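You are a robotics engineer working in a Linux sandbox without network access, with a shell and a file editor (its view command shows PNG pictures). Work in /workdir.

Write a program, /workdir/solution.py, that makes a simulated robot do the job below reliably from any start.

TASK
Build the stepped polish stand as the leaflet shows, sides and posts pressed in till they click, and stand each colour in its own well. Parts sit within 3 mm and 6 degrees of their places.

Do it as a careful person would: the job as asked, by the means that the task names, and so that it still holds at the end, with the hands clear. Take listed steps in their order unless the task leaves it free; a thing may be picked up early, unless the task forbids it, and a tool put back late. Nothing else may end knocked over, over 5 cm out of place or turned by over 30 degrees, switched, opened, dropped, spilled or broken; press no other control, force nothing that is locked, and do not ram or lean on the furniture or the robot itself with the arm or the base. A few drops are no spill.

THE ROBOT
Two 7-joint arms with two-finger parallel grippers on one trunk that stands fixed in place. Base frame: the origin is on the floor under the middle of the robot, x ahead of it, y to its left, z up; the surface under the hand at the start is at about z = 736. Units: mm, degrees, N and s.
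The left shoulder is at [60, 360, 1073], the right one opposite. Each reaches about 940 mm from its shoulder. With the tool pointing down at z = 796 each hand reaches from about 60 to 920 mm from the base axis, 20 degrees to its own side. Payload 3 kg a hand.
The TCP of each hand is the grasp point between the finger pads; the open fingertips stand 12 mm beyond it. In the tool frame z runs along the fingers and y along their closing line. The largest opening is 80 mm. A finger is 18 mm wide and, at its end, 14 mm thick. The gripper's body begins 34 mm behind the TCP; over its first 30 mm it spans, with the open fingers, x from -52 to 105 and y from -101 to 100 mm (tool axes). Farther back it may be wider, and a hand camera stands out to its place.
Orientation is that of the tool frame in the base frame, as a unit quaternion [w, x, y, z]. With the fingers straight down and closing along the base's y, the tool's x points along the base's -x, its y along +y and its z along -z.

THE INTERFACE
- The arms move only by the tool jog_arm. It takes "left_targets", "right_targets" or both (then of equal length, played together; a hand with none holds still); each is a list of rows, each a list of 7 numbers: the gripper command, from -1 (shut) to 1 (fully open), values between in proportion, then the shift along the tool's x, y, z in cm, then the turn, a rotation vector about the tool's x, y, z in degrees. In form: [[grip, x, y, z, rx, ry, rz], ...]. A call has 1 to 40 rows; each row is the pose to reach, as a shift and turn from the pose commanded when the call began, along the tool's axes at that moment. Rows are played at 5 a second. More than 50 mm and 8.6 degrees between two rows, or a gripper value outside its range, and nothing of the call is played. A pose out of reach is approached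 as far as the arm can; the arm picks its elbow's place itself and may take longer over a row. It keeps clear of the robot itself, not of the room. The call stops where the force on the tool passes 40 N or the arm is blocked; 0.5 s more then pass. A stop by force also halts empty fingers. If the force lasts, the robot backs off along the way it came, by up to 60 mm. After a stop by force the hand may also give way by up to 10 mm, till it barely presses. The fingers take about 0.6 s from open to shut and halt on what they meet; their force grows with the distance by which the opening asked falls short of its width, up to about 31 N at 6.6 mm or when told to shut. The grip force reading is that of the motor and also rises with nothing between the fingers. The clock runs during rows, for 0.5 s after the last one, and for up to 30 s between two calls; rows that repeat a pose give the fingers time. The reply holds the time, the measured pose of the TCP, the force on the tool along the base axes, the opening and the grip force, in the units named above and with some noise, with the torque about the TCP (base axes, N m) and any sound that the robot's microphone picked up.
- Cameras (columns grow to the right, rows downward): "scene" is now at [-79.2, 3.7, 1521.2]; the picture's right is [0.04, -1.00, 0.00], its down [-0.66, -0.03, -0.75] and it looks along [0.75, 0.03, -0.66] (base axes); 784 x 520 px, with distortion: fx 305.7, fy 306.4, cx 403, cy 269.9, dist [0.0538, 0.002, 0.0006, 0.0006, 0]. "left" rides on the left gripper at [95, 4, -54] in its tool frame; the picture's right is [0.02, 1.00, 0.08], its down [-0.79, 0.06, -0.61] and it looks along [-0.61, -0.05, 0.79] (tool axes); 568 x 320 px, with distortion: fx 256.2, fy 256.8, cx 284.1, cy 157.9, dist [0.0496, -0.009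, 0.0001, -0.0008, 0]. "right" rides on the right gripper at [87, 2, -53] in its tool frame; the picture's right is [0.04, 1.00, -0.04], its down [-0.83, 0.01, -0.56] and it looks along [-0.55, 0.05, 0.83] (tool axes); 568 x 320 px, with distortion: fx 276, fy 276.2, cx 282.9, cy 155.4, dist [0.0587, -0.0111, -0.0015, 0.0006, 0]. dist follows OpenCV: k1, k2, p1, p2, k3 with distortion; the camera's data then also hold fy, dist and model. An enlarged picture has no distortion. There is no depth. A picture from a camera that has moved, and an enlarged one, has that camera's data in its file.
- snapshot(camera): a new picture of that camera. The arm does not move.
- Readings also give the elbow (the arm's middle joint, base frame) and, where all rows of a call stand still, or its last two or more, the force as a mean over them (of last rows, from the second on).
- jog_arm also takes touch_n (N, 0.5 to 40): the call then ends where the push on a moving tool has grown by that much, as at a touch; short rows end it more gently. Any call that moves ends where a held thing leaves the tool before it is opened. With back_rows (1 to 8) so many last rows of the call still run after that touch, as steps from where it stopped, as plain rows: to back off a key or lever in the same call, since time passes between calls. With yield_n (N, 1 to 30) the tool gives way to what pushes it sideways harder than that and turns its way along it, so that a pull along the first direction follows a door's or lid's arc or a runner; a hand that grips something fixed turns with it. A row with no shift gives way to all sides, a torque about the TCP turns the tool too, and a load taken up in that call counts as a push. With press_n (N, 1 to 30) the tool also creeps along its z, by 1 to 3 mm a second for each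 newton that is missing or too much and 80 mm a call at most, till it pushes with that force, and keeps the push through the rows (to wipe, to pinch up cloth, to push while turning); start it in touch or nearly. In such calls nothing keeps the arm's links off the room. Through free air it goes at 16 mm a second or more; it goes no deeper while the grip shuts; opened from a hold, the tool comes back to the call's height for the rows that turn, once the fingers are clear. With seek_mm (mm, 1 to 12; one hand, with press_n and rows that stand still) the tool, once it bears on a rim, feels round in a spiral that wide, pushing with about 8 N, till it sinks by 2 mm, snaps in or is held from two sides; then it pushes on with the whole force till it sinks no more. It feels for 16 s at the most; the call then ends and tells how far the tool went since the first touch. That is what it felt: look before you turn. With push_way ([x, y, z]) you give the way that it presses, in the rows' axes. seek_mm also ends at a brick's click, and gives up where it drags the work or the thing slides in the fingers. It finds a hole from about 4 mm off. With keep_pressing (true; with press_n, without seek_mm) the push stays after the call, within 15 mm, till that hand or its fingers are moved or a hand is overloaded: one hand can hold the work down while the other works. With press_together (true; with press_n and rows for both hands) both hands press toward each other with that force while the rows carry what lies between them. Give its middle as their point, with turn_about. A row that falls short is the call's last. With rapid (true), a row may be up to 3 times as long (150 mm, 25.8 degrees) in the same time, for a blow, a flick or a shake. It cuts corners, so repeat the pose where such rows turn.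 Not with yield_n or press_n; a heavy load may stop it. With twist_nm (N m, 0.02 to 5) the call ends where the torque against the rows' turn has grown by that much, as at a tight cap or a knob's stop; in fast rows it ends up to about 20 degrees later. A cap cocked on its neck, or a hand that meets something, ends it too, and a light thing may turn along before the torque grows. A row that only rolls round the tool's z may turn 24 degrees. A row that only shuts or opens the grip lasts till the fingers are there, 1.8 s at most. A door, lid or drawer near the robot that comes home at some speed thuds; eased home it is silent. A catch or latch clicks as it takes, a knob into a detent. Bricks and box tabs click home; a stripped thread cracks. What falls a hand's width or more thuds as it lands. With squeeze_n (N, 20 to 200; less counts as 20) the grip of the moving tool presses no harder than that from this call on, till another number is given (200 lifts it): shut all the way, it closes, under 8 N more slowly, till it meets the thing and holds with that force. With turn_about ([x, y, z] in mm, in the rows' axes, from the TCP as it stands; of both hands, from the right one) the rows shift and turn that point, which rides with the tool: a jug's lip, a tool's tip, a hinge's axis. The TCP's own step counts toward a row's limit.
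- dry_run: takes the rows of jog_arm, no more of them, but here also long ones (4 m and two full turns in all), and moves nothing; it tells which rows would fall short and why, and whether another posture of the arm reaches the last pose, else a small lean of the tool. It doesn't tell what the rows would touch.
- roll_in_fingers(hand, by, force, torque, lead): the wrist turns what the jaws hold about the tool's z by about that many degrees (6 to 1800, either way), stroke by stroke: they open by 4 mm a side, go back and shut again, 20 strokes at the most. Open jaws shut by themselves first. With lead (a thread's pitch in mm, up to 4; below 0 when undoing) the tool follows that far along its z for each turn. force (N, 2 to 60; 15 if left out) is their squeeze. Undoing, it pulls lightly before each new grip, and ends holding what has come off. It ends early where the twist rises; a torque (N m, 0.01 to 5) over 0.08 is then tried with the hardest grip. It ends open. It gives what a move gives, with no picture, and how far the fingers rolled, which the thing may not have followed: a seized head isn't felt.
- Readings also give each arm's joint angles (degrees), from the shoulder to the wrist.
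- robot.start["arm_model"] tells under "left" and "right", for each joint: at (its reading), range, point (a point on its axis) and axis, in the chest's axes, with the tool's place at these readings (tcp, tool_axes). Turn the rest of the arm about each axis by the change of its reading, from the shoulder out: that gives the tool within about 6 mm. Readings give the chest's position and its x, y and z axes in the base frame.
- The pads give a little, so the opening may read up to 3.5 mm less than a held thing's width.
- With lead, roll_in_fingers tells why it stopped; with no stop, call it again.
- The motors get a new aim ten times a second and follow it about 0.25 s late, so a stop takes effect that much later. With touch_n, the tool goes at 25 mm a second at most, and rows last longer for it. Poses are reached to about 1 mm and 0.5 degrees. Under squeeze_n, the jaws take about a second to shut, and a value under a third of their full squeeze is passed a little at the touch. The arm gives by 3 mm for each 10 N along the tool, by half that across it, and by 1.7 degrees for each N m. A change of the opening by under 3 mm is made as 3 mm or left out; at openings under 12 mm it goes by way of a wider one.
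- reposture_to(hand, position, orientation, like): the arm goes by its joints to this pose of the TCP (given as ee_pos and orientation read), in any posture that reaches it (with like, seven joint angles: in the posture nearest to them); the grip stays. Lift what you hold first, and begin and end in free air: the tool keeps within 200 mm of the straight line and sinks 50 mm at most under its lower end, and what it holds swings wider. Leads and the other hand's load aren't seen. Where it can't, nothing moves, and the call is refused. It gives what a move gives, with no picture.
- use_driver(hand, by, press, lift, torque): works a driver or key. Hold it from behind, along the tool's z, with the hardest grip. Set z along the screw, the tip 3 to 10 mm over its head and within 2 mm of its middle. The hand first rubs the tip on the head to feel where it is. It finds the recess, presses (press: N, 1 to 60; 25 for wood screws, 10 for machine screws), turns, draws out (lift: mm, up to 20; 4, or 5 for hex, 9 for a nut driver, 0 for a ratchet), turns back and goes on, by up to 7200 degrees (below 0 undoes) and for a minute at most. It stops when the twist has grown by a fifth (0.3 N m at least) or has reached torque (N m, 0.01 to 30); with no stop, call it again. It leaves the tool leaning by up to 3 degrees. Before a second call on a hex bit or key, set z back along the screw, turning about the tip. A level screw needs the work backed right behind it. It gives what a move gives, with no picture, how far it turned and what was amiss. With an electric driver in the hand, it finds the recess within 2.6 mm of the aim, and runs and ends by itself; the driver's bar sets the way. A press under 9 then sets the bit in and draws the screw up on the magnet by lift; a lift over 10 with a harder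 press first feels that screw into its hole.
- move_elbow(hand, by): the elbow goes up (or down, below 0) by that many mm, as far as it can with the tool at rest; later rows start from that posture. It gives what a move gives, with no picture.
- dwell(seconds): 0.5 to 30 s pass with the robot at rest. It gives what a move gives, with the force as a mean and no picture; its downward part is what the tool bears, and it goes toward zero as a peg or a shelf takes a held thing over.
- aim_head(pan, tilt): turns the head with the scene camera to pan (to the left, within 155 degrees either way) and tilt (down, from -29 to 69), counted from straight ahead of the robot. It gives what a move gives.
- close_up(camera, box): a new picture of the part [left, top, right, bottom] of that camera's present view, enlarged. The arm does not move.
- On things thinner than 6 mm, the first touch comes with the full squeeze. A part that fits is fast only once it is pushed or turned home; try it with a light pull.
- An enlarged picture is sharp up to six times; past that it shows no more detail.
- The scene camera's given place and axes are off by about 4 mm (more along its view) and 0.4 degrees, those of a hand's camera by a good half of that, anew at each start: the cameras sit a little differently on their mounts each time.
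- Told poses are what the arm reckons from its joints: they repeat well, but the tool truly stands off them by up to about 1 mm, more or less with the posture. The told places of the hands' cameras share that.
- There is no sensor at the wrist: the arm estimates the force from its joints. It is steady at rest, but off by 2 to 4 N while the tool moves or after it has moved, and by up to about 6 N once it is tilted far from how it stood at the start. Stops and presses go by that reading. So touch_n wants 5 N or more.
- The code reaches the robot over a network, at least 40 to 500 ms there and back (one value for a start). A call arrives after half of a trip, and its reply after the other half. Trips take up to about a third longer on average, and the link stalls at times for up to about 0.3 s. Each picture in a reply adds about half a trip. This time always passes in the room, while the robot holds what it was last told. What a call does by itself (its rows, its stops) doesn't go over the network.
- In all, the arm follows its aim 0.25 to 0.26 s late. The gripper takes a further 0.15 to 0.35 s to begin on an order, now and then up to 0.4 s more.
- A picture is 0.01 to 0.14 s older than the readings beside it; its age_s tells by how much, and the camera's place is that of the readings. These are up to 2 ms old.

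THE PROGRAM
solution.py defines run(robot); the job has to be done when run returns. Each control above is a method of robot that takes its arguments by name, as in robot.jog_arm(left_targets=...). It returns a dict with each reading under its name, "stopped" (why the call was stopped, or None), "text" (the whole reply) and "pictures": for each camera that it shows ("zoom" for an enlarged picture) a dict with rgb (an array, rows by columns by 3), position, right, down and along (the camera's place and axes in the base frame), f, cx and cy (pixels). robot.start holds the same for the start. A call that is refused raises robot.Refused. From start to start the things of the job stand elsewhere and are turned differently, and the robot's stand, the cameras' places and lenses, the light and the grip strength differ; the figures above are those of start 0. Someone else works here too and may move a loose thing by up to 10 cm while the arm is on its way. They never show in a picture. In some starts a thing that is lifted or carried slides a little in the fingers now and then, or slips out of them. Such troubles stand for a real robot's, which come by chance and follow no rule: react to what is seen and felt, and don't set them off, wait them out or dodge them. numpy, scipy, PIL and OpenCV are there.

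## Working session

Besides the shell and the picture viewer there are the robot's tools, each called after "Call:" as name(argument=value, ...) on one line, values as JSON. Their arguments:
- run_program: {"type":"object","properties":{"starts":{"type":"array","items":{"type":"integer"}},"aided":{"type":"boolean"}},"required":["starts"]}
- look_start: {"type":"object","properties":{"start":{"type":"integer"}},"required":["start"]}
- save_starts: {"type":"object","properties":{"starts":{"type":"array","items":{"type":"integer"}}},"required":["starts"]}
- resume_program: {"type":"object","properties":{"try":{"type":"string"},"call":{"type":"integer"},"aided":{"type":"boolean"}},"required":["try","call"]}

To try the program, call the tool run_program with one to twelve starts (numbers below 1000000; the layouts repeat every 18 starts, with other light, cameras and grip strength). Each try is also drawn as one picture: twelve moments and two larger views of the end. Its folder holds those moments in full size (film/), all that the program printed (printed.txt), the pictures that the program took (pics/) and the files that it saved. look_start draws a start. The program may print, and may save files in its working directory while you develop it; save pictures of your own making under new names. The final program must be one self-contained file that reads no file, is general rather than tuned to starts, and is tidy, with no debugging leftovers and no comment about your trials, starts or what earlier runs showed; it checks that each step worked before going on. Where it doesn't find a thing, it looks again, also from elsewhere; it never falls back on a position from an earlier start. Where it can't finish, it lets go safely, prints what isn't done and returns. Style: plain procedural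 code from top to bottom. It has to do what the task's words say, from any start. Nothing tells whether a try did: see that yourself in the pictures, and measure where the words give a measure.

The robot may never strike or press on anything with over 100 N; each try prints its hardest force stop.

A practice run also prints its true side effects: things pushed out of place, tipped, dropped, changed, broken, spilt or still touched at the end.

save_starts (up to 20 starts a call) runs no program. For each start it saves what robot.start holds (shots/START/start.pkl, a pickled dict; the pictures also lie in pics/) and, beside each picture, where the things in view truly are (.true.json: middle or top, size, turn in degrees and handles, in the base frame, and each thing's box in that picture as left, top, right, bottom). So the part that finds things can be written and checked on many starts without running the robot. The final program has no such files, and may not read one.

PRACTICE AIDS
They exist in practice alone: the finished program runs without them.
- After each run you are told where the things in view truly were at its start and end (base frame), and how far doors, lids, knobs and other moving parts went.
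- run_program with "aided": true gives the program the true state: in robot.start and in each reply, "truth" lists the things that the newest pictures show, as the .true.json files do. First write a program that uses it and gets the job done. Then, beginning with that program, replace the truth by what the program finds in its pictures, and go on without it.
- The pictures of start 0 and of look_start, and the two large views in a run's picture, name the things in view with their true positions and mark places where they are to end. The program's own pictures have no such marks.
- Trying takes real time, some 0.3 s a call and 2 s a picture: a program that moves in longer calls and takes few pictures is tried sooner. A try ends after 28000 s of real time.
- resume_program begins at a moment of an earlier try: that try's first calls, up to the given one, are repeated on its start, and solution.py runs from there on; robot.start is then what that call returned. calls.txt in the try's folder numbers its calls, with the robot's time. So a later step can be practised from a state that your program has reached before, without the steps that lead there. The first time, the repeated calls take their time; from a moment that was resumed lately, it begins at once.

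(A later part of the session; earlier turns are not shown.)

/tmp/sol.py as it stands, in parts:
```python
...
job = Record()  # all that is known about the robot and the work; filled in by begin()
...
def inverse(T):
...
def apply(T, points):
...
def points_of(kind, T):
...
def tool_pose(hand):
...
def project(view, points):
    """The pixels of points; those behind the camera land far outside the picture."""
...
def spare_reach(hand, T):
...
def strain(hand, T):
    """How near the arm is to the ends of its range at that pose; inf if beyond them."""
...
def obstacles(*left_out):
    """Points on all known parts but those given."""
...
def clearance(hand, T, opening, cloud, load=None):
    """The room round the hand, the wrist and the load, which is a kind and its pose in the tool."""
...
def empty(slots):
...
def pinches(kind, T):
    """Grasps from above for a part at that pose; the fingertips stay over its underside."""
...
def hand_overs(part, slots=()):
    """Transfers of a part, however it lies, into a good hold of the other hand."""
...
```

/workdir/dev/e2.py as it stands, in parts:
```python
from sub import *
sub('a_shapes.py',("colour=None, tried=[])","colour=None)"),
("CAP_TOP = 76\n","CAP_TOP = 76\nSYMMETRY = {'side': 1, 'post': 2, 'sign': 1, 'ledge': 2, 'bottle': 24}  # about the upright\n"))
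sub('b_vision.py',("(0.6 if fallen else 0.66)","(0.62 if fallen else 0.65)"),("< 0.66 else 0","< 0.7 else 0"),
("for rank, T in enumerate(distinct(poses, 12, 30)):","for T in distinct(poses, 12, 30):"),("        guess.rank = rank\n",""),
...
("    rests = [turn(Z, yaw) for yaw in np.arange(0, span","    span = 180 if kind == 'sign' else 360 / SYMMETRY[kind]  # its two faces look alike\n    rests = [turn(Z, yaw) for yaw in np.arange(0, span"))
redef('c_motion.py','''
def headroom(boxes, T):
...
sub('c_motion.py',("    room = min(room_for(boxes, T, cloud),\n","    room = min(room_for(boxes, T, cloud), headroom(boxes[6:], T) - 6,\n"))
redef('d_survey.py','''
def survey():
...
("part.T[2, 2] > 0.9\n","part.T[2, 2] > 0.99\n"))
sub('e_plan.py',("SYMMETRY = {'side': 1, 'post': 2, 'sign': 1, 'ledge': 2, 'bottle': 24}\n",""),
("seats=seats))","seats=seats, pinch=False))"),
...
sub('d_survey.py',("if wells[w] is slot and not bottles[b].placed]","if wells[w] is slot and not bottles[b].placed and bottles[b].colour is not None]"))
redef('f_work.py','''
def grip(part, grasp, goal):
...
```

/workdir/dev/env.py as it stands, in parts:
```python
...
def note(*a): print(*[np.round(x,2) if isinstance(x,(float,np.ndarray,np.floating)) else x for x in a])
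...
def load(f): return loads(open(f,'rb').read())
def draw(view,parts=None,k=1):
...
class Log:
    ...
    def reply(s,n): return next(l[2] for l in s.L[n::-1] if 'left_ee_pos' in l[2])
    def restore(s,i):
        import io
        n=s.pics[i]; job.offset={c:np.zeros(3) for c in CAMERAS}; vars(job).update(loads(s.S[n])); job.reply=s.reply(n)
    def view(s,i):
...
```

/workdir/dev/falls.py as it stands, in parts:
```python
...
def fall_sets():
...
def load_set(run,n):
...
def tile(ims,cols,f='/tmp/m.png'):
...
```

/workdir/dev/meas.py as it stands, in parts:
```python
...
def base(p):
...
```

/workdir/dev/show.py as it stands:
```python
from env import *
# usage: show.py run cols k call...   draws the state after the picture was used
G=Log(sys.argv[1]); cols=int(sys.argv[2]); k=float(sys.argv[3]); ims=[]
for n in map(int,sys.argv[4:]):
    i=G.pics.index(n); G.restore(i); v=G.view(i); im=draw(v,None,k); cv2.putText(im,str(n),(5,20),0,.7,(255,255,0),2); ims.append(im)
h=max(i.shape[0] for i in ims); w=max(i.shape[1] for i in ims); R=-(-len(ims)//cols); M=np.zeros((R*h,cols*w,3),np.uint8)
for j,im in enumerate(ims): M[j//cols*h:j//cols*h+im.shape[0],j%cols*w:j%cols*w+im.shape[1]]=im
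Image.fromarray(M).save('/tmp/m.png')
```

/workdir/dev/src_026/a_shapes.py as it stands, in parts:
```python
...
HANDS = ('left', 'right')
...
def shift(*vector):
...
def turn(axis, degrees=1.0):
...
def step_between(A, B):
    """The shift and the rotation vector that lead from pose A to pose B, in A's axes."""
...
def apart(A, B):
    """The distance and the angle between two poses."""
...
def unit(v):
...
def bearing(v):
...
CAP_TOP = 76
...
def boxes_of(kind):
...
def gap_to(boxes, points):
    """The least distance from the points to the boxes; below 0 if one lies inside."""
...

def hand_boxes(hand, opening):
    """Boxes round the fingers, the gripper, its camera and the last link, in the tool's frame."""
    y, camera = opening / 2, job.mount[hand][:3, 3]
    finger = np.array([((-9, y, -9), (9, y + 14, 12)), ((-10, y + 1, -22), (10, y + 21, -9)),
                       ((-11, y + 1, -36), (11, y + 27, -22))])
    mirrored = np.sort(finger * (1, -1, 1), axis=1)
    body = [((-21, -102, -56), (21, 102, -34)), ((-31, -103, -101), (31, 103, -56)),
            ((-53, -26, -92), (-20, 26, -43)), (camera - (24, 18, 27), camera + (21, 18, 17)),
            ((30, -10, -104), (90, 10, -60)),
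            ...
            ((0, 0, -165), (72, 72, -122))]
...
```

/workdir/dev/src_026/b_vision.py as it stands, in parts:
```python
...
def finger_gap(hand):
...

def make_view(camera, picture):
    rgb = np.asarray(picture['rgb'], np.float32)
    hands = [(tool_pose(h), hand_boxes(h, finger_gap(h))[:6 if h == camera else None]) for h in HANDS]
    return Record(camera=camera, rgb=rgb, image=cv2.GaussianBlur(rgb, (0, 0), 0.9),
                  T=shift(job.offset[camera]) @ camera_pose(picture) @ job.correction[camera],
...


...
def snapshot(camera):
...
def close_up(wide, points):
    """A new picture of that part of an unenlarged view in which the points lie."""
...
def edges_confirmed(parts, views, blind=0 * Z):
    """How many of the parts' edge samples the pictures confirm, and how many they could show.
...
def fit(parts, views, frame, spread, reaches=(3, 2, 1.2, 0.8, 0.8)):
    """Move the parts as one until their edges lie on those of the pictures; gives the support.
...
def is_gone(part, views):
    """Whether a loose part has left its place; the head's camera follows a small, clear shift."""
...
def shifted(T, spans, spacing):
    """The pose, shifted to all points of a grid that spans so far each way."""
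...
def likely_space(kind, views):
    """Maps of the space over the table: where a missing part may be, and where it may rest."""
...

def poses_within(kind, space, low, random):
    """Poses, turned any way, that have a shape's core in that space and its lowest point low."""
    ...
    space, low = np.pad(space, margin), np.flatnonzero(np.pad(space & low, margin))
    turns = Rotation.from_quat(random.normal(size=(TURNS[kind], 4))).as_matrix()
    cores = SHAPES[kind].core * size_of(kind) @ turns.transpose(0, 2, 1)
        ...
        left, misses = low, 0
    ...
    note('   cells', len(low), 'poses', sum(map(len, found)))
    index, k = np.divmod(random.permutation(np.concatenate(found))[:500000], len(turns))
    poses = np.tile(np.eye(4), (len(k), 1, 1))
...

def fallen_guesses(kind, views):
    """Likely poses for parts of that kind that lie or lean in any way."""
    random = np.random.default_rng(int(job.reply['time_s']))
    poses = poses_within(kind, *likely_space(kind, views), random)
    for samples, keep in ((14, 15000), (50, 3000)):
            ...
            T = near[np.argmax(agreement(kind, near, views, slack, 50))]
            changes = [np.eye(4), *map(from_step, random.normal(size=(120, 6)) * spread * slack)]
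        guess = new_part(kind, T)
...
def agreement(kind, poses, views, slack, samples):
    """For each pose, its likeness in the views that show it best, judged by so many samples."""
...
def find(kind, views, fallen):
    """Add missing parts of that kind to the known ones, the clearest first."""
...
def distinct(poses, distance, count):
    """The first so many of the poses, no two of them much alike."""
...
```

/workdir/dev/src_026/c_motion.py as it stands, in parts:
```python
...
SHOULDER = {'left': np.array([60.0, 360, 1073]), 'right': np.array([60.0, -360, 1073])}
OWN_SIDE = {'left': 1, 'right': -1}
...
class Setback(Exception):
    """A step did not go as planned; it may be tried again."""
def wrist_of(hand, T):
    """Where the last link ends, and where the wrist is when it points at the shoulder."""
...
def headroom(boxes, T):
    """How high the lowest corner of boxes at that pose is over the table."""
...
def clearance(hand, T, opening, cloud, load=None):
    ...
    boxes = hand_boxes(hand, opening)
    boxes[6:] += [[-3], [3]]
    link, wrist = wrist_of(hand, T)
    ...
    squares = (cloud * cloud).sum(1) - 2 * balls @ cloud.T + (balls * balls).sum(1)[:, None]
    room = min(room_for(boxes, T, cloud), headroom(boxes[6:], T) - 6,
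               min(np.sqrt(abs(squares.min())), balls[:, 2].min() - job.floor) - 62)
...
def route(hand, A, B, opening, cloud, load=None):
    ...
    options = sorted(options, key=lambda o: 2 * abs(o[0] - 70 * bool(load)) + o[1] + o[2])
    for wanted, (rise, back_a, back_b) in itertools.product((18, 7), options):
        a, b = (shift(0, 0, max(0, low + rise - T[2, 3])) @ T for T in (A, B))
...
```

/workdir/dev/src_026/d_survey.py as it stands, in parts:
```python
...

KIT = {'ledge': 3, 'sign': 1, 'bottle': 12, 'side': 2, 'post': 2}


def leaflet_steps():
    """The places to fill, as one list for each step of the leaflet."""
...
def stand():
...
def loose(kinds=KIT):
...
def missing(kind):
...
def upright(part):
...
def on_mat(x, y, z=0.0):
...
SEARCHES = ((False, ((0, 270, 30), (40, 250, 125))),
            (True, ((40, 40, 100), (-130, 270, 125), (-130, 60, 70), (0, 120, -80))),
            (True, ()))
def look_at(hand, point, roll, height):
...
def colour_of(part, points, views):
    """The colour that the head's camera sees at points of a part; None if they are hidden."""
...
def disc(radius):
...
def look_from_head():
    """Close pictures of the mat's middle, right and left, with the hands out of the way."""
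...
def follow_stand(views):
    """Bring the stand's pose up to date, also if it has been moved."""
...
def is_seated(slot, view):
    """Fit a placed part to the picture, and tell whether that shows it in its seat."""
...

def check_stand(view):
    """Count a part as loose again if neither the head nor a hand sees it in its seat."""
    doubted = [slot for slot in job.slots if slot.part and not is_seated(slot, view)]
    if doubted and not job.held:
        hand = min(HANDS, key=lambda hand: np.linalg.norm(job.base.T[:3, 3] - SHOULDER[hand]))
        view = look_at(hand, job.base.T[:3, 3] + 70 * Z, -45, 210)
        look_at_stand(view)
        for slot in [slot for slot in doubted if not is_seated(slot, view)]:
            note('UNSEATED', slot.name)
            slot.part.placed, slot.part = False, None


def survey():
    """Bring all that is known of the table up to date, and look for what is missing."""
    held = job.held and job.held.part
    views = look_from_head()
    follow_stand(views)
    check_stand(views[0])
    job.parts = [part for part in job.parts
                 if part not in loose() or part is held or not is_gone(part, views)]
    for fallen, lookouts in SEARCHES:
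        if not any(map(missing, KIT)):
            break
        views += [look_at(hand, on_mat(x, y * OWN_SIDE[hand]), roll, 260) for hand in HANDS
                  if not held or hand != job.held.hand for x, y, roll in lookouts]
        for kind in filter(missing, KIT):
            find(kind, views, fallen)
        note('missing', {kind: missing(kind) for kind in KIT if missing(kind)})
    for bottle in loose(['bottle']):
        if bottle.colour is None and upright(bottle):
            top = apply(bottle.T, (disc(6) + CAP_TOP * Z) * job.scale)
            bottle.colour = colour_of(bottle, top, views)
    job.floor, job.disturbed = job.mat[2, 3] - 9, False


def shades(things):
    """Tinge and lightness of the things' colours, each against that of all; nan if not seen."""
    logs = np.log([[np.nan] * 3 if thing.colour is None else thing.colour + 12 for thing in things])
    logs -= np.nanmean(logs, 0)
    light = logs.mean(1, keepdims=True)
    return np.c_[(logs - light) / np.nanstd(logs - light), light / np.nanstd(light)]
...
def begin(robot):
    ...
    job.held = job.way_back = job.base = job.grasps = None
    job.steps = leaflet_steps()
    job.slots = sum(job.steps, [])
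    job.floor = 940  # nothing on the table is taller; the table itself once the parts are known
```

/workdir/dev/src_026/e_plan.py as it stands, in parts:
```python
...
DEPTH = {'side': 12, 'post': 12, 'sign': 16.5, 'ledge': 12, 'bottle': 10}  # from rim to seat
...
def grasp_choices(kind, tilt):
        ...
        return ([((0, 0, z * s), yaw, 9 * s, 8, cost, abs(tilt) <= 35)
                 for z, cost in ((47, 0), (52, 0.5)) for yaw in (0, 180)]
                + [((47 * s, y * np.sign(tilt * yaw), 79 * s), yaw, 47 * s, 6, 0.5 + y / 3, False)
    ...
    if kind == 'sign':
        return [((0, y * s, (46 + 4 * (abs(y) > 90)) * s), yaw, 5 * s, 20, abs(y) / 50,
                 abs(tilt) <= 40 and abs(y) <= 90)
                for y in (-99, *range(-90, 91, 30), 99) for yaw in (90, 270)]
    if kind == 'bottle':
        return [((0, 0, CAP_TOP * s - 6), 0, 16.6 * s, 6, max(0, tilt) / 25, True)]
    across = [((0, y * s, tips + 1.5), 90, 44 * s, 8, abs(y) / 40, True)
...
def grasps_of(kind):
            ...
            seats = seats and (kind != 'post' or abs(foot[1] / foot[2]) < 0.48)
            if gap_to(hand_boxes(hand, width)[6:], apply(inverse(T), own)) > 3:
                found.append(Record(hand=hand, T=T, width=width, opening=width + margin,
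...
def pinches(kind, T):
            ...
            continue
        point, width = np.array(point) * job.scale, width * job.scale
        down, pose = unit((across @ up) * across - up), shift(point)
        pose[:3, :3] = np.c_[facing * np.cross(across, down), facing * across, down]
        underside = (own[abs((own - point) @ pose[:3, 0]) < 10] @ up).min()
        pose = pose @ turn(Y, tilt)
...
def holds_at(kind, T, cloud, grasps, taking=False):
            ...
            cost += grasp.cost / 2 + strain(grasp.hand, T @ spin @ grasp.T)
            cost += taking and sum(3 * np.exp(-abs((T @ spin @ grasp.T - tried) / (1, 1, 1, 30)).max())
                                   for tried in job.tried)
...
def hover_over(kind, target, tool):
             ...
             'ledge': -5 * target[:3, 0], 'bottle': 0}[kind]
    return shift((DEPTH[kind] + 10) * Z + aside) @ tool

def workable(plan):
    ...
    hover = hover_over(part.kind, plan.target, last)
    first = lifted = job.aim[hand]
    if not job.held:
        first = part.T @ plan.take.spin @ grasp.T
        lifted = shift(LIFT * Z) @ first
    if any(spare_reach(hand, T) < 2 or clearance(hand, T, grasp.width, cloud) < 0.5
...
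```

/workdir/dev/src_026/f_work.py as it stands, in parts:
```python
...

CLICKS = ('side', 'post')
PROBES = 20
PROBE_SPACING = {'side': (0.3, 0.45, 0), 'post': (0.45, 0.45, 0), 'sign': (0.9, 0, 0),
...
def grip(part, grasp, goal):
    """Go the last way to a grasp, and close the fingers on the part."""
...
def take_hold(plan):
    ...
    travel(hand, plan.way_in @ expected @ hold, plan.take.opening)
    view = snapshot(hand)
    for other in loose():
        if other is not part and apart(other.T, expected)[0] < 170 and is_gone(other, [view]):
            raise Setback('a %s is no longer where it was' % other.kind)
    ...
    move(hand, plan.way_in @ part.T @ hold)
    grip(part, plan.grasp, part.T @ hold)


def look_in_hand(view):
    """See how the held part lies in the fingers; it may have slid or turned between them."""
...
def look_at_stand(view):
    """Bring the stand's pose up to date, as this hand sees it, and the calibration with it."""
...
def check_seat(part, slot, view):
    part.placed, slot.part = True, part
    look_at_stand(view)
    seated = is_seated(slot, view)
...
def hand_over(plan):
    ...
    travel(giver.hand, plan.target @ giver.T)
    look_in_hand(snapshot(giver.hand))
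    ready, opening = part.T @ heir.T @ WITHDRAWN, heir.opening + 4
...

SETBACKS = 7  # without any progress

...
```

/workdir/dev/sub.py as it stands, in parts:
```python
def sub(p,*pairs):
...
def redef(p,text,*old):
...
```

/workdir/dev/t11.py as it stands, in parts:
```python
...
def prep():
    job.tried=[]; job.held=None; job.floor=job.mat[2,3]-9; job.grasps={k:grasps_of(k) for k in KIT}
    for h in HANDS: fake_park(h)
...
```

```bash
cd /workdir/dev; python3 - <<'E'
from env import *
G=Log('026_start30')
print([(n,G.L[n][1]['camera']) for n in G.pics if 215<n<325])
for n in range(222,250):
    r=G.L[n][2]
    if 'left_ee_pos' in r and G.L[n][0]=='jog_arm' and 'left_targets' in G.L[n][1]: print(n,len(G.L[n][1]['left_targets']),r['left_ee_pos'],r['left_finger_gap'],r['left_force'],str(r['stopped'])[:70])
    if 'truth' in r and r.get('pictures'): print(n,[(t['centre'],t['yaw'],t.get('tilt')) for t in r['truth'] if 'ledge' in t['name']][:1])
E
python3 show.py 026_start30 2 0.9 231 233 245 305 2>&1 | tail -1
```

```text
[(216, 'left'), (219, 'left'), (230, 'scene'), (231, 'scene'), (232, 'scene'), (234, 'left'), (236, 'left'), (239, 'right'), (241, 'right'), (245, 'left'), (252, 'scene'), (253, 'scene'), (254, 'scene'), (257, 'left'), (264, 'scene'), (265, 'scene'), (266, 'scene'), (269, 'left'), (276, 'scene'), (277, 'scene'), (278, 'scene'), (281, 'left'), (288, 'scene'), (289, 'scene'), (290, 'scene'), (293, 'left'), (300, 'scene'), (301, 'scene'), (302, 'scene'), (305, 'left'), (314, 'left')]
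222 1 [795.6, 186.7, 772.8] 28.4 [2.0, 1.4, 1.8] None
223 1 [794.4, 186.4, 772.9] 28.4 [1.6, 1.9, 1.7] None
224 1 [795.8, 187.7, 773.0] 28.4 [1.3, 1.1, 1.8] None
225 1 [795.7, 187.5, 773.5] 16.5 [1.3, 0.4, 2.5] None
226 6 [795.6, 187.2, 798.9] 16.5 [1.8, 2.2, -0.1] None
227 19 [795.1, 187.4, 868.7] 0.0 [2.8, 0.5, 1.3] stopped in row 4 (left hand): the held thing left the tool; the comman
228 7 [736.6, 201.6, 994.8] 0.0 [1.9, 0.9, 0.8] None
229 11 [544.0, 432.7, 1063.1] 0.0 [-0.4, 0.1, 0.3] None
230 [([680.0, -68.0, 793.0], 82.0, 0)]
231 [([680.0, -68.0, 793.0], 82.0, 0)]
232 [([680.0, -68.0, 793.0], 82.0, 0)]
233 16 [687.3, 342.5, 1013.2] 80.0 [-0.2, 1.3, 1.3] None
234 [([680.0, -68.0, 793.0], 82.0, 0)]
235 15 [820.9, 168.6, 1013.7] 80.0 [0.4, 1.8, 0.6] None
236 [([680.0, -68.0, 793.0], 82.0, 0)]
237 27 [545.2, 433.4, 1062.7] 80.0 [0.4, 0.7, -0.2] None
239 [([680.0, -68.0, 793.0], 82.0, 0)]
241 [([680.0, -68.0, 793.0], 82.0, 0)]
244 17 [823.6, 175.4, 807.6] 51.9 [0.9, 0.5, 0.6] None
245 [([680.0, -68.0, 793.0], 82.0, 0)]
246 1 [823.8, 175.4, 808.1] 51.9 [1.3, 0.1, 1.6] None
247 8 [825.4, 177.6, 778.3] 51.9 [0.1, -0.2, 0.2] stopped in row 8 (left hand): the force on the tool changed by as much
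248 1 [824.3, 177.6, 778.4] 51.9 [0.1, 0.5, 1.2] None
249 5 [822.5, 175.5, 807.1] 51.9 [2.8, 0.5, -1.7] None
ValueError: 233 is not in list
```

```bash
cd /workdir/dev; python3 - <<'E'
from falls import *
ims=[]
for run,calls in (('026_start30',(232,245,377,386,381)),('026_start32',(601,609,604,331))):
    G=Log(run)
    for n in calls:
        if n not in G.pics: n=min(G.pics,key=lambda p:abs(p-n))
        i=G.pics.index(n); G.restore(i); v=G.view(i); im=draw(v,None,1 if v.camera!='scene' else .62); cv2.putText(im,str(n),(5,20),0,.7,(255,255,0),2); ims.append(im)
        if job.held:
            p=job.held.part; T=tool_pose(job.held.hand); c=apply(T@inverse(job.held.T),38*job.scale*Z)
            t=min(G.L[n][2]['truth'],key=lambda t:np.linalg.norm(t['centre']-c)); print(run,n,t['name'],(t['centre']-c)@T[:3,:3],t['tilt'])
tile(ims,3)
E
```

```text
026_start30 377 yellow tester bottle [20.06 -0.76  0.55] 29
026_start30 386 yellow tester bottle [-1.66  0.08  3.02] 6
026_start30 381 yellow tester bottle [-1.43  0.68  2.75] 59
026_start32 601 pink tester bottle [ 3.28  0.02 14.31] 0
026_start32 609 pink tester bottle [-2.03 -0.7   0.92] 4
026_start32 604 pink tester bottle [-2.21 -0.67  0.09] 9
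```

View /tmp/m.png

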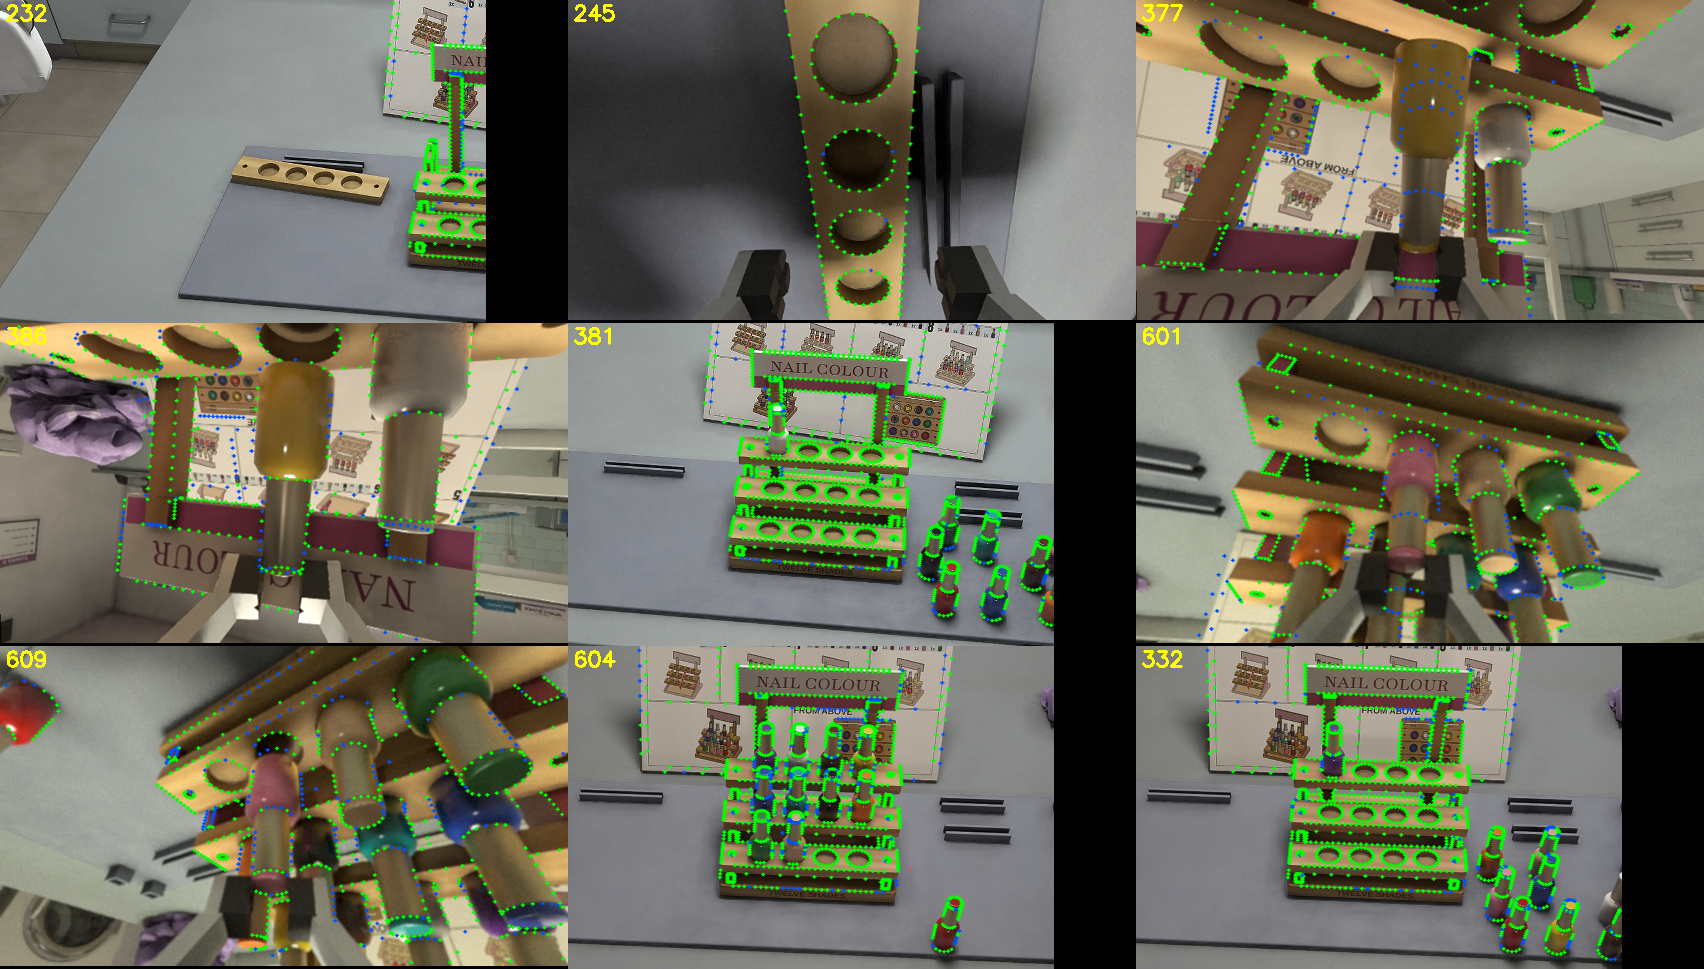

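```bash
cd /workdir/dev
cat > t31.py <<'E'
from t11 import *
from falls import *
ims=[]
for j,kind,k in ((3,'sign',0),(4,'post',0),(7,'post',1),(11,'ledge',0),(11,'side',2),(11,'side',3),(11,'bottle',4)):
    views,_=load_set(*fall_sets()[j]); vars(job).update(load(f"jobs/fall{j}.pkl")); prep(); p=job.new[k]
    P=pinches(p.kind,p.T); cloud=obstacles(p)
    st=np.array([strain(g.hand,p.T@g.T) for g in P]); cl=np.array([clearance(g.hand,p.T@g.T,g.opening,cloud) for g in P]); sr=max([spare_reach(g.hand,p.T@g.T) for g in P],default=0)
    print(j,p.kind,len(P),'reach',(st<99).sum(),round(sr),'clear',(cl>1).sum(),'both',((st<99)&(cl>1)).sum(),'best clear',cl[st<99].max(initial=-99).round(1),'handovers',len(hand_overs(p,[s for s in empty(job.slots) if s.kind==p.kind][:1])))
    c=points_of(p.kind,p.T).mean(0); v=min([v for v in views if v.camera=='scene'],key=lambda v:np.linalg.norm(project(v,c)-v.size/2)); u=project(v,c)
    ims.append(cv2.resize(cv2.getRectSubPix(draw(v,[p]),(300,220),tuple(map(float,u))),None,fx=1.3,fy=1.3))
tile(ims,4)
E
OMP_NUM_THREADS=1 python3 t31.py
```

```text
3 sign 0 reach 0 0 clear 0 both 0 best clear -99.0 handovers 0
4 post 255 reach 41 27 clear 0 both 0 best clear -22.7 handovers 0
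7 post 252 reach 164 243 clear 0 both 0 best clear 0.9 handovers 0
11 ledge 220 reach 142 185 clear 26 both 17 best clear 2.0 handovers 309
11 side 98 reach 71 278 clear 78 both 59 best clear 25.0 handovers 0
11 side 101 reach 23 169 clear 0 both 0 best clear -1.9 handovers 0Traceback (most recent call last):
  File "/workdir/dev/t31.py", line 8, in <module>
    print(j,p.kind,len(P),'reach',(st<99).sum(),round(sr),'clear',(cl>1).sum(),'both',((st<99)&(cl>1)).sum(),'best clear',cl[st<99].max(initial=-99).round(1),'handovers',len(hand_overs(p,[s for s in empty(job.slots) if s.kind==p.kind][:1])))
                                                                                                                                                                              ~~~~~~~~~~^^^^^^^^^^^^^^^^^^^^^^^^^^^^^^^^^^^^^^^^^^^^^^^^^^^^^^^
  File "/tmp/sol.py", line 1574, in hand_overs
    takers.update(ways_to_seat(slot, cloud, job.grasps[kind]))
                  ~~~~~~~~~~~~^^^^^^^^^^^^^^^^^^^^^^^^^^^^^^^
  File "/tmp/sol.py", line 1471, in ways_to_seat
    return holds_at(slot.kind, seat_of(slot), cloud, [grasp for grasp in grasps if grasp.seats])
                               ~~~~~~~^^^^^^
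  File "/tmp/sol.py", line 1146, in seat_of
    return (slot.on.part if slot.on else job.base).T @ shift(slot.offset * job.scale)
           ^^^^^^^^^^^^^^^^^^^^^^^^^^^^^^^^^^^^^^^^^
AttributeError: 'NoneType' object has no attribute 'T'
```

View /tmp/m.png

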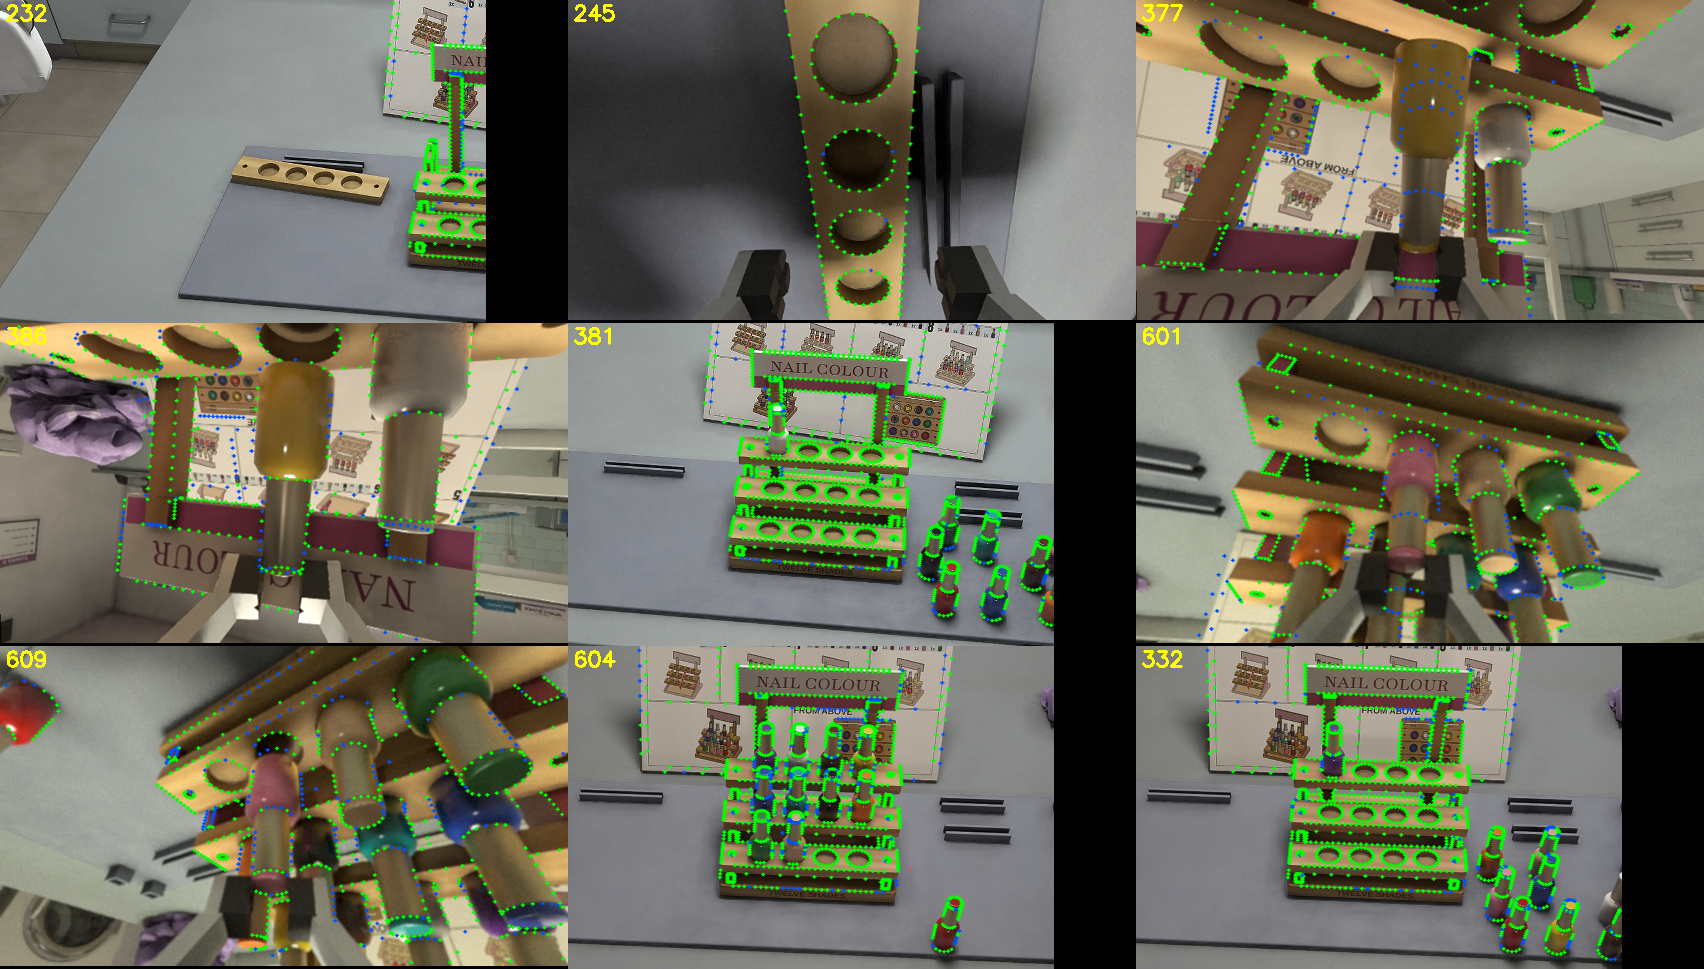

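```bash
cd /workdir/dev; sed -i "s/if s.kind==p.kind\]/if s.kind==p.kind!='bottle']/" t31.py; OMP_NUM_THREADS=1 python3 t31.py | tail -1
```

```text
11 bottle 82 reach 26 143 clear 0 both 0 best clear -12.5 handovers 0
```

View /tmp/m.png

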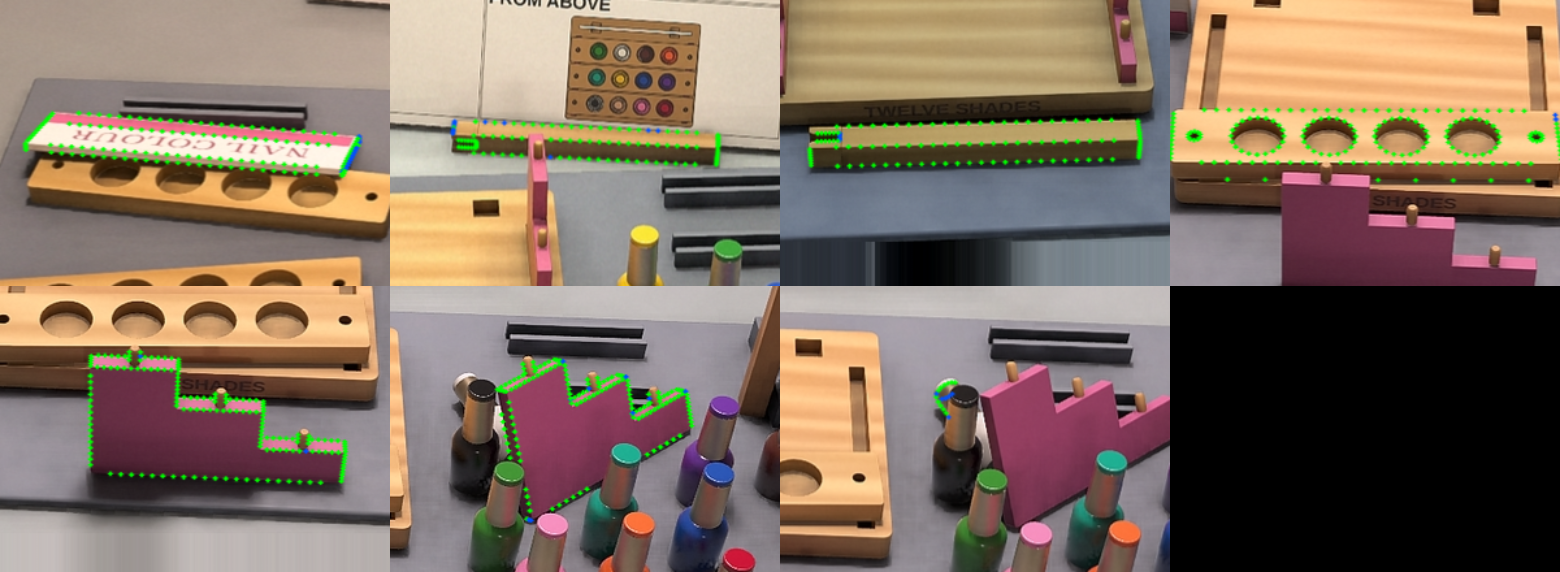

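```bash
cd /workdir/dev; cat sub.py; cat > e1.py <<'E'
from sub import *
sub('b_vision.py',
('''def make_view(camera, picture):
    rgb = np.asarray(picture['rgb'], np.float32)
    hands = [(tool_pose(h), hand_boxes(h, finger_gap(h))[:6 if h == camera else None]) for h in HANDS]
''','''def arm_boxes(hand, camera):
    """What of an arm may stand in a camera's view, as poses with their boxes."""
    tool, boxes = tool_pose(hand), hand_boxes(hand, finger_gap(hand))
    wrist = wrist_of(hand, tool)[1]
    x, y, z = job.reply[hand + '_elbow'] - wrist
    forearm = shift(wrist) @ turn(Z, bearing((x, y))) @ turn(Y, -bearing((np.hypot(x, y), z)))
    sleeve = np.array([((-55, -65, -60), (np.linalg.norm((x, y, z)) + 55, 65, 60))])
    return [(tool, boxes[FINGERS])] if hand == camera else [(tool, boxes), (forearm, sleeve)]


def make_view(camera, picture):
    rgb = np.asarray(picture['rgb'], np.float32)
    hands = arm_boxes('left', camera) + arm_boxes('right', camera)
'''),
('def poses_within(kind, space, low, random):','def poses_within(kind, space, low):'),
('Rotation.from_quat(random.normal','Rotation.from_quat(job.random.normal'),
('np.divmod(random.perm','np.divmod(job.random.perm'),
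('''    random = np.random.default_rng(int(job.reply['time_s']))
    poses = poses_within(kind, *likely_space(kind, views), random)''','''    poses = poses_within(kind, *likely_space(kind, views))'''),
('map(from_step, random.normal','map(from_step, job.random.normal'))
sub('a_shapes.py',
('''def hand_boxes(hand, opening):''','''FINGERS, BODY = slice(8), slice(8, None)  # among a hand's boxes


def hand_boxes(hand, opening):'''),
('''((-10, y + 1, -22), (10, y + 21, -9)),
                       ((-11, y + 1, -36), (11, y + 27, -22))])''','''((-10, y + 1, -16), (10, y + 18, -9)),
                       ((-10, y + 1, -23), (10, y + 21.5, -16)), ((-11, y + 1, -36), (11, y + 27, -23))])'''))
sub('c_motion.py',('boxes[6:] +=','boxes[BODY] +='),('headroom(boxes[6:], T)','headroom(boxes[BODY], T)'),
('itertools.product((18, 7), options)','itertools.product((22, 14, 7), options)'))
sub('e_plan.py',('hand_boxes(hand, width)[6:]','hand_boxes(hand, width)[BODY]'),
('for z, cost in ((47, 0), (52, 0.5))','for z, cost in ((41, 0), (47, 0.5), (52, 1))'),
('''        return [((0, y * s, (46 + 4 * (abs(y) > 90)) * s), yaw, 5 * s, 20, abs(y) / 50,
                 abs(tilt) <= 40 and abs(y) <= 90)
                for y in (-99, *range(-90, 91, 30), 99) for yaw in (90, 270)]''',
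'''        spots = [(0, 36), (-99, 50), (99, 50)] + [(y, 46) for y in range(-90, 91, 30)]
        return [((0, y * s, z * s), yaw, 5 * s, 20, abs(y) / 50 + (z > 36) / 2,
                 abs(tilt) <= 40 and abs(y) <= 90) for y, z in spots for yaw in (90, 270)]'''),
('''        return [((0, 0, CAP_TOP * s - 6), 0, 16.6 * s, 6, max(0, tilt) / 25, True)]''',
'''        return [((0, 0, CAP_TOP * s - depth), 0, 17 * s, 6, cost + max(0, tilt) / 25, True)
                for depth, cost in ((13, 0), (6, 2.5))]'''),
('''sum(3 * np.exp(-abs((T @ spin @ grasp.T - tried) / (1, 1, 1, 30)).max())''','''sum(6 * np.exp(-abs((T @ spin @ grasp.T - tried) / (2, 2, 2, 40)).max())'''),
('(DEPTH[kind] + 10) * Z','(DEPTH[kind] + 22) * Z'),
('''    first = lifted = job.aim[hand]
''','''    first = lifted = job.aim[hand]
    if gap_to(boxes_of(part.kind), apply(inverse(plan.target), obstacles(part, *stand()))) < 0:
        return False
'''),
('''        point, width = np.array(point) * job.scale, width * job.scale
''','''        point, width = np.array(point) * job.scale, width * job.scale
        if width > 40 and width * abs(across @ up) < 19:  # the pads are long enough to stay level
            across = unit(across - (across @ up) * up)
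'''))
redef('d_survey.py','''def check_stand(view):
    """Whether every placed part is seen in its seat, by the head or else by a hand.

    If not, the last one that was placed of them counts as loose again; it may hide the others.
    """
    bearers = [slot.on for slot in job.slots if slot.part]
    doubted = [slot for slot in job.slots if slot.part and slot.kind not in CLICKS
               and slot not in bearers and not is_seated(slot, view)]
    if doubted:
        hand = min(HANDS, key=lambda hand: np.linalg.norm(job.base.T[:3, 3] - SHOULDER[hand]))
        view = look_at(hand, job.base.T[:3, 3] + 70 * Z, -45, 210)
        look_at_stand(view)
        doubted = [slot for slot in doubted if not is_seated(slot, view)]
    if doubted:
        slot = max(doubted, key=lambda slot: slot.filled_at)
        note('UNSEATED', slot.name, len(doubted))
        slot.part.placed, slot.part = False, None
    return not doubted


def search(views):
    """Forget the loose parts that have left their places, and look for all that is missing."""
    held = job.held and job.held.part
    job.parts = [part for part in job.parts
                 if part not in loose() or part is held or not is_gone(part, views)]
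    for fallen, lookouts in SEARCHES:
        if not any(map(missing, KIT)):
            break
        views = views + [look_at(hand, on_mat(x, y * OWN_SIDE[hand]), roll, 260) for hand in HANDS
                         if not held or hand != job.held.hand for x, y, roll in lookouts]
        for kind in filter(missing, KIT):
            find(kind, views, fallen)
        note('missing', {kind: missing(kind) for kind in KIT if missing(kind)})


def survey():
    """Bring all that is known of the table up to date."""
    views = look_from_head()
    follow_stand(views)
    search(views)
    while not (job.held or any(map(missing, KIT)) or check_stand(views[0])):
        search(views)
    for bottle in loose(['bottle']):
        if bottle.colour is None and upright(bottle):
            top = apply(bottle.T, (disc(6) + CAP_TOP * Z) * job.scale)
            bottle.colour = colour_of(bottle, top, views)
    job.floor, job.disturbed = job.mat[2, 3] - 9, False
''','check_stand','survey')
sub('d_survey.py',("'side': 2, 'post': 2}\n","'side': 2, 'post': 2}\nCLICKS = ('side', 'post')\n"),
("    job.steps = leaflet_steps()\n","    job.random, job.steps = np.random.default_rng(0), leaflet_steps()\n"))
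sub('f_work.py',("CLICKS = ('side', 'post')\n",""),
("    grip(part, plan.grasp, part.T @ hold)\n","    grip(part, plan.grasp, part.T @ hold)\n    job.tried.pop()\n"),
("    part.placed, slot.part = True, part\n","    part.placed, slot.part, slot.filled_at = True, part, job.reply['time_s']\n"),
("    view = snapshot(hand)\n    look_in_hand(view)\n    if slot:","    view = look_in_hand()\n    if slot:"),
("    look_in_hand(snapshot(giver.hand))","    look_in_hand()"),
("SETBACKS = 7","SETBACKS = 10"))
redef('f_work.py','''def slip_guesses(views):
    """Likely poses for the held part if it has slid or turned between the fingers."""
    held, tool = job.held, tool_pose(job.held.hand)
    slides = shifted(shift(tool[2, :3] * (-10, 0, -10)), (16, 0, 16), 2)
    turns = np.array([turn(Y, angle) for angle in range(-90, 91, 2)])
    poses = (tool @ slides[:, None] @ turns @ inverse(held.T)).reshape(-1, 4, 4)
    for samples, keep in ((20, 1500), (60, 300)):
        poses = poses[np.argsort(-agreement(held.part.kind, poses, views, 2.5, samples))[:keep]]
    return distinct(poses, 4, 8)


def held_merit(views):
    """How well the pictures bear out the held part's pose, each with its camera's small error."""
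    part, tool, merit = job.held.part, tool_pose(job.held.hand), 0
    known = part.T
    for view in views:
        fit([part], [view], tool, np.array((2, 2, 2, 1, 1, 1)) / (6 if view.camera in HANDS else 3), (1.2, 0.8))
        hits, shown = edges_confirmed([part], [view], tool[:3, 1])
        part.T, merit = known, merit + hits - 0.5 * shown
    return merit


def look_in_hand():
    """See how the held part lies in the fingers, from the hand and the head; gives the hand's view."""
    held, part, tool = job.held, job.held.part, tool_pose(job.held.hand)
    expected = part.T
    views = [snapshot(held.hand), close_up(job.wide, points_of(part.kind, expected))]
    fit([part], views[:1], tool, (0.5, 0.3, 0.5, 0.15, 0.5, 0.15), (2, 1.2, 0.8, 0.8))
    results = [(held_merit(views) + 6, part.T)]
    note('in hand', *[x for v in views for h, s in [edges_confirmed([part], [v], tool[:3, 1])] for x in (h / (s + 0.1), s)])
    for part.T in slip_guesses(views):
        fit([part], views, tool, (2, 0.3, 2, 0.15, 2, 0.15))
        if max(apart(expected, part.T)) > 2:
            results.append((held_merit(views) - 0.15 * apart(expected, part.T)[1], part.T))
    part.T = max(results, key=lambda result: result[0])[1]
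    note('   slip', np.array([r[0] for r in results]), step_between(tool, part.T @ held.T), 'foot', step_between(expected, part.T)[:3])
    held.T = inverse(part.T) @ tool
    if max(apart(expected, part.T)) > 4:
        raise Setback('the %s has slipped in the fingers' % part.kind)
    return views[0]
''','look_in_hand')
E
python3 e1.py; sed -i 's/job.tried=\[\]; job.held=None;/job.tried=[]; job.held=None; job.random=np.random.default_rng(0);/' t11.py; sed -i "s/job.offset={c:np.zeros(3) for c in CAMERAS};/job.offset={c:np.zeros(3) for c in CAMERAS}; job.random=np.random.default_rng(0);/" env.py; python3 lint.py; export OMP_NUM_THREADS=1; (timeout 560 python3 t11.py 20 15 0 1 2 3 4 5 6 7 > /tmp/a.txt 2>&1 &  timeout 560 python3 t11.py 20 8 9 10 11 12 13 14 16 17 > /tmp/b.txt 2>&1; wait); cat /tmp/a.txt /tmp/b.txt | sed 's/bott://g' | cut -c1-330
```

```text
def sub(p,*pairs):
    p='/workdir/dev/src/'+p; s=open(p).read()
    for a,b in pairs:
        assert s.count(a)>=1,(p,a); s=s.replace(a,b)
    open(p,'w').write(s)
def redef(p,text,*old):
    "replace top-level functions (first one named in text, plus those in old) by text"
    import re
    p='/workdir/dev/src/'+p; s=open(p).read(); names=list(old)+re.findall(r'^def (\w+)',text,re.M); at=None
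    for n in names:
        m=re.search(r'^def %s\(.*?(?=^\S|\Z)'%n,s[:],re.M|re.S)
        m=re.search(r'^def %s\(.*\n(?:(?:[ ].*)?\n)*'%n,s,re.M)
        if m:
            s=s[:m.start()]+('@@@\n' if at is None else '')+s[m.end():]; at=1
    assert at,names
    s=s.replace('@@@\n',text.strip('\n')+'\n\n\n'); open(p,'w').write(s.rstrip('\n')+'\n')
unused set()
Traceback (most recent call last):
  File "/workdir/dev/t11.py", line 29, in <module>
    vars(job).update(load(f"jobs/job{st}.pkl")); prep(); print('==',st,round(xya(job.base.T)[3]),end=' ')
                                                 ~~~~^^
  File "/workdir/dev/t11.py", line 21, in prep
    job.tried=[]; job.held=None; job.random=np.random.default_rng(0); job.floor=job.mat[2,3]-9; job.grasps={k:grasps_of(k) for k in KIT}
                                                                                ^^^^^^^
AttributeError: 'Record' object has no attribute 'mat'
== 8 31 side:l3.4/w8 side:l2.5/w8 post:l1.1/w15 post:l2.9/w15 sign:l0.5/w5 ledg:l0.9/w41 ledg:l1.6/w17 ledg:l5.0/w41 l5.9 l4.3 l5.9 l6.4 l1.3 l2.5 l3.2 l1.8 l1.2 l2.3 l2.3 l1.9  33s
== 9 -7 sign>:l5.6/w5 side:r2.7/w9 side:r2.9/w9 post:r1.0/w15 post:r0.6/w15 sign:r1.5/w5 ledg:l1.0/w42 ledg:l2.6/w17 ledg:l5.8/w42 r1.8 l3.6 r2.9 r2.5 r0.9 r2.2 r2.3 r1.5 l0.8 r2.1 r2.1 r1.3  32s
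== 10 13 side>:r3.2/w46 side:l1.0/w9 side>:l10.3/w46 side:l1.4/w9 post>:r1.5/w16 post:l0.5/w16 post>:r3.2/w16 post:l0.8/w16 sign:l1.2/w5 ledg:l0.8/w44 ledg:l1.7/w17 ledg:l5.0/w44 l2.3 l2.2 r3.7 r5.8 l1.5 r2.6 r1.9 l2.0 l0.9 r2.0 r1.6 r1.6  38s
== 11 14 side>:l2.3/w46 side:l0.7/w9 side>:l7.2/w46 side:l1.5/w9 post>:r1.5/w16 post:l0.5/w16 post>:r3.2/w16 post:l0.8/w16 sign:l1.0/w5 ledg:l0.8/w43 ledg:l1.7/w17 ledg:l5.0/w43 l6.1 l2.4 l6.1 r3.0 l2.5 r2.6 r2.1 r2.0 l1.0 r2.0 r1.6 r1.3  38s
== 12 -8 sign>:l4.9/w5 side:r2.4/w8 side:r3.7/w8 post:r1.6/w15 post:r0.6/w15 sign:r1.8/w5 ledg:l1.0/w41 ledg:l2.6/w17 ledg>:l7.7/w41 ledg:l6.5/w41 r3.0 l4.8 r4.5 r4.9 r1.2 r2.3 r2.3 r1.4 l1.1 r2.3 r2.2 r1.3  37s
== 13 -10 sign>:l5.2/w5 side:r2.9/w9 side>:r2.2/w45 side:r1.3/w9 post:r0.9/w15 post:r0.5/w15 sign:r1.0/w5 ledg:l1.9/w42 ledg:l3.3/w17 ledg:l7.2/w17 r1.2 r3.7 r5.1 l4.4 r1.2 r2.1 r2.0 r1.3 r0.8 r2.1 r2.0 r1.3  36s
== 14 14 side>:l2.1/w45 side:l0.6/w9 side>:l3.7/w45 side:l1.5/w9 post:r3.0/w15 post>:r1.8/w15 post:l0.4/w15 sign:l0.8/w5 ledg:l2.5/w17 ledg:l2.5/w17 ledg:l9.2/w42 l4.2 l3.6 r3.1 r2.5 r1.9 r2.7 r2.2 r1.6 l1.2 l2.2 l2.2 r1.2  44s
== 16 -2 sign>:l8.8/w5 side:r2.8/w9 side:r3.8/w9 post:r3.9/w16 post:r1.1/w16 sign:l5.2/w5 ledg:l2.2/w17 ledg:l2.6/w17 ledg:l5.2/w17 r2.2 r2.1 r2.4 r3.0 r1.0 l1.8 r2.0 r1.4 r1.2 r1.9 r1.7 r1.1  31s
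== 17 10 side:r4.1/w9 side>:r3.4/w46 side:l1.0/w9 post:r2.2/w16 post>:r1.1/w16 post:l0.4/w16 sign:l0.7/w5 ledg:l2.1/w17 ledg:l2.1/w17 ledg:l5.8/w17 r2.7 l4.3 r4.5 l2.3 r1.4 l2.3 l2.0 r1.6 r1.0 r1.9 r1.8 r1.1  40s
```

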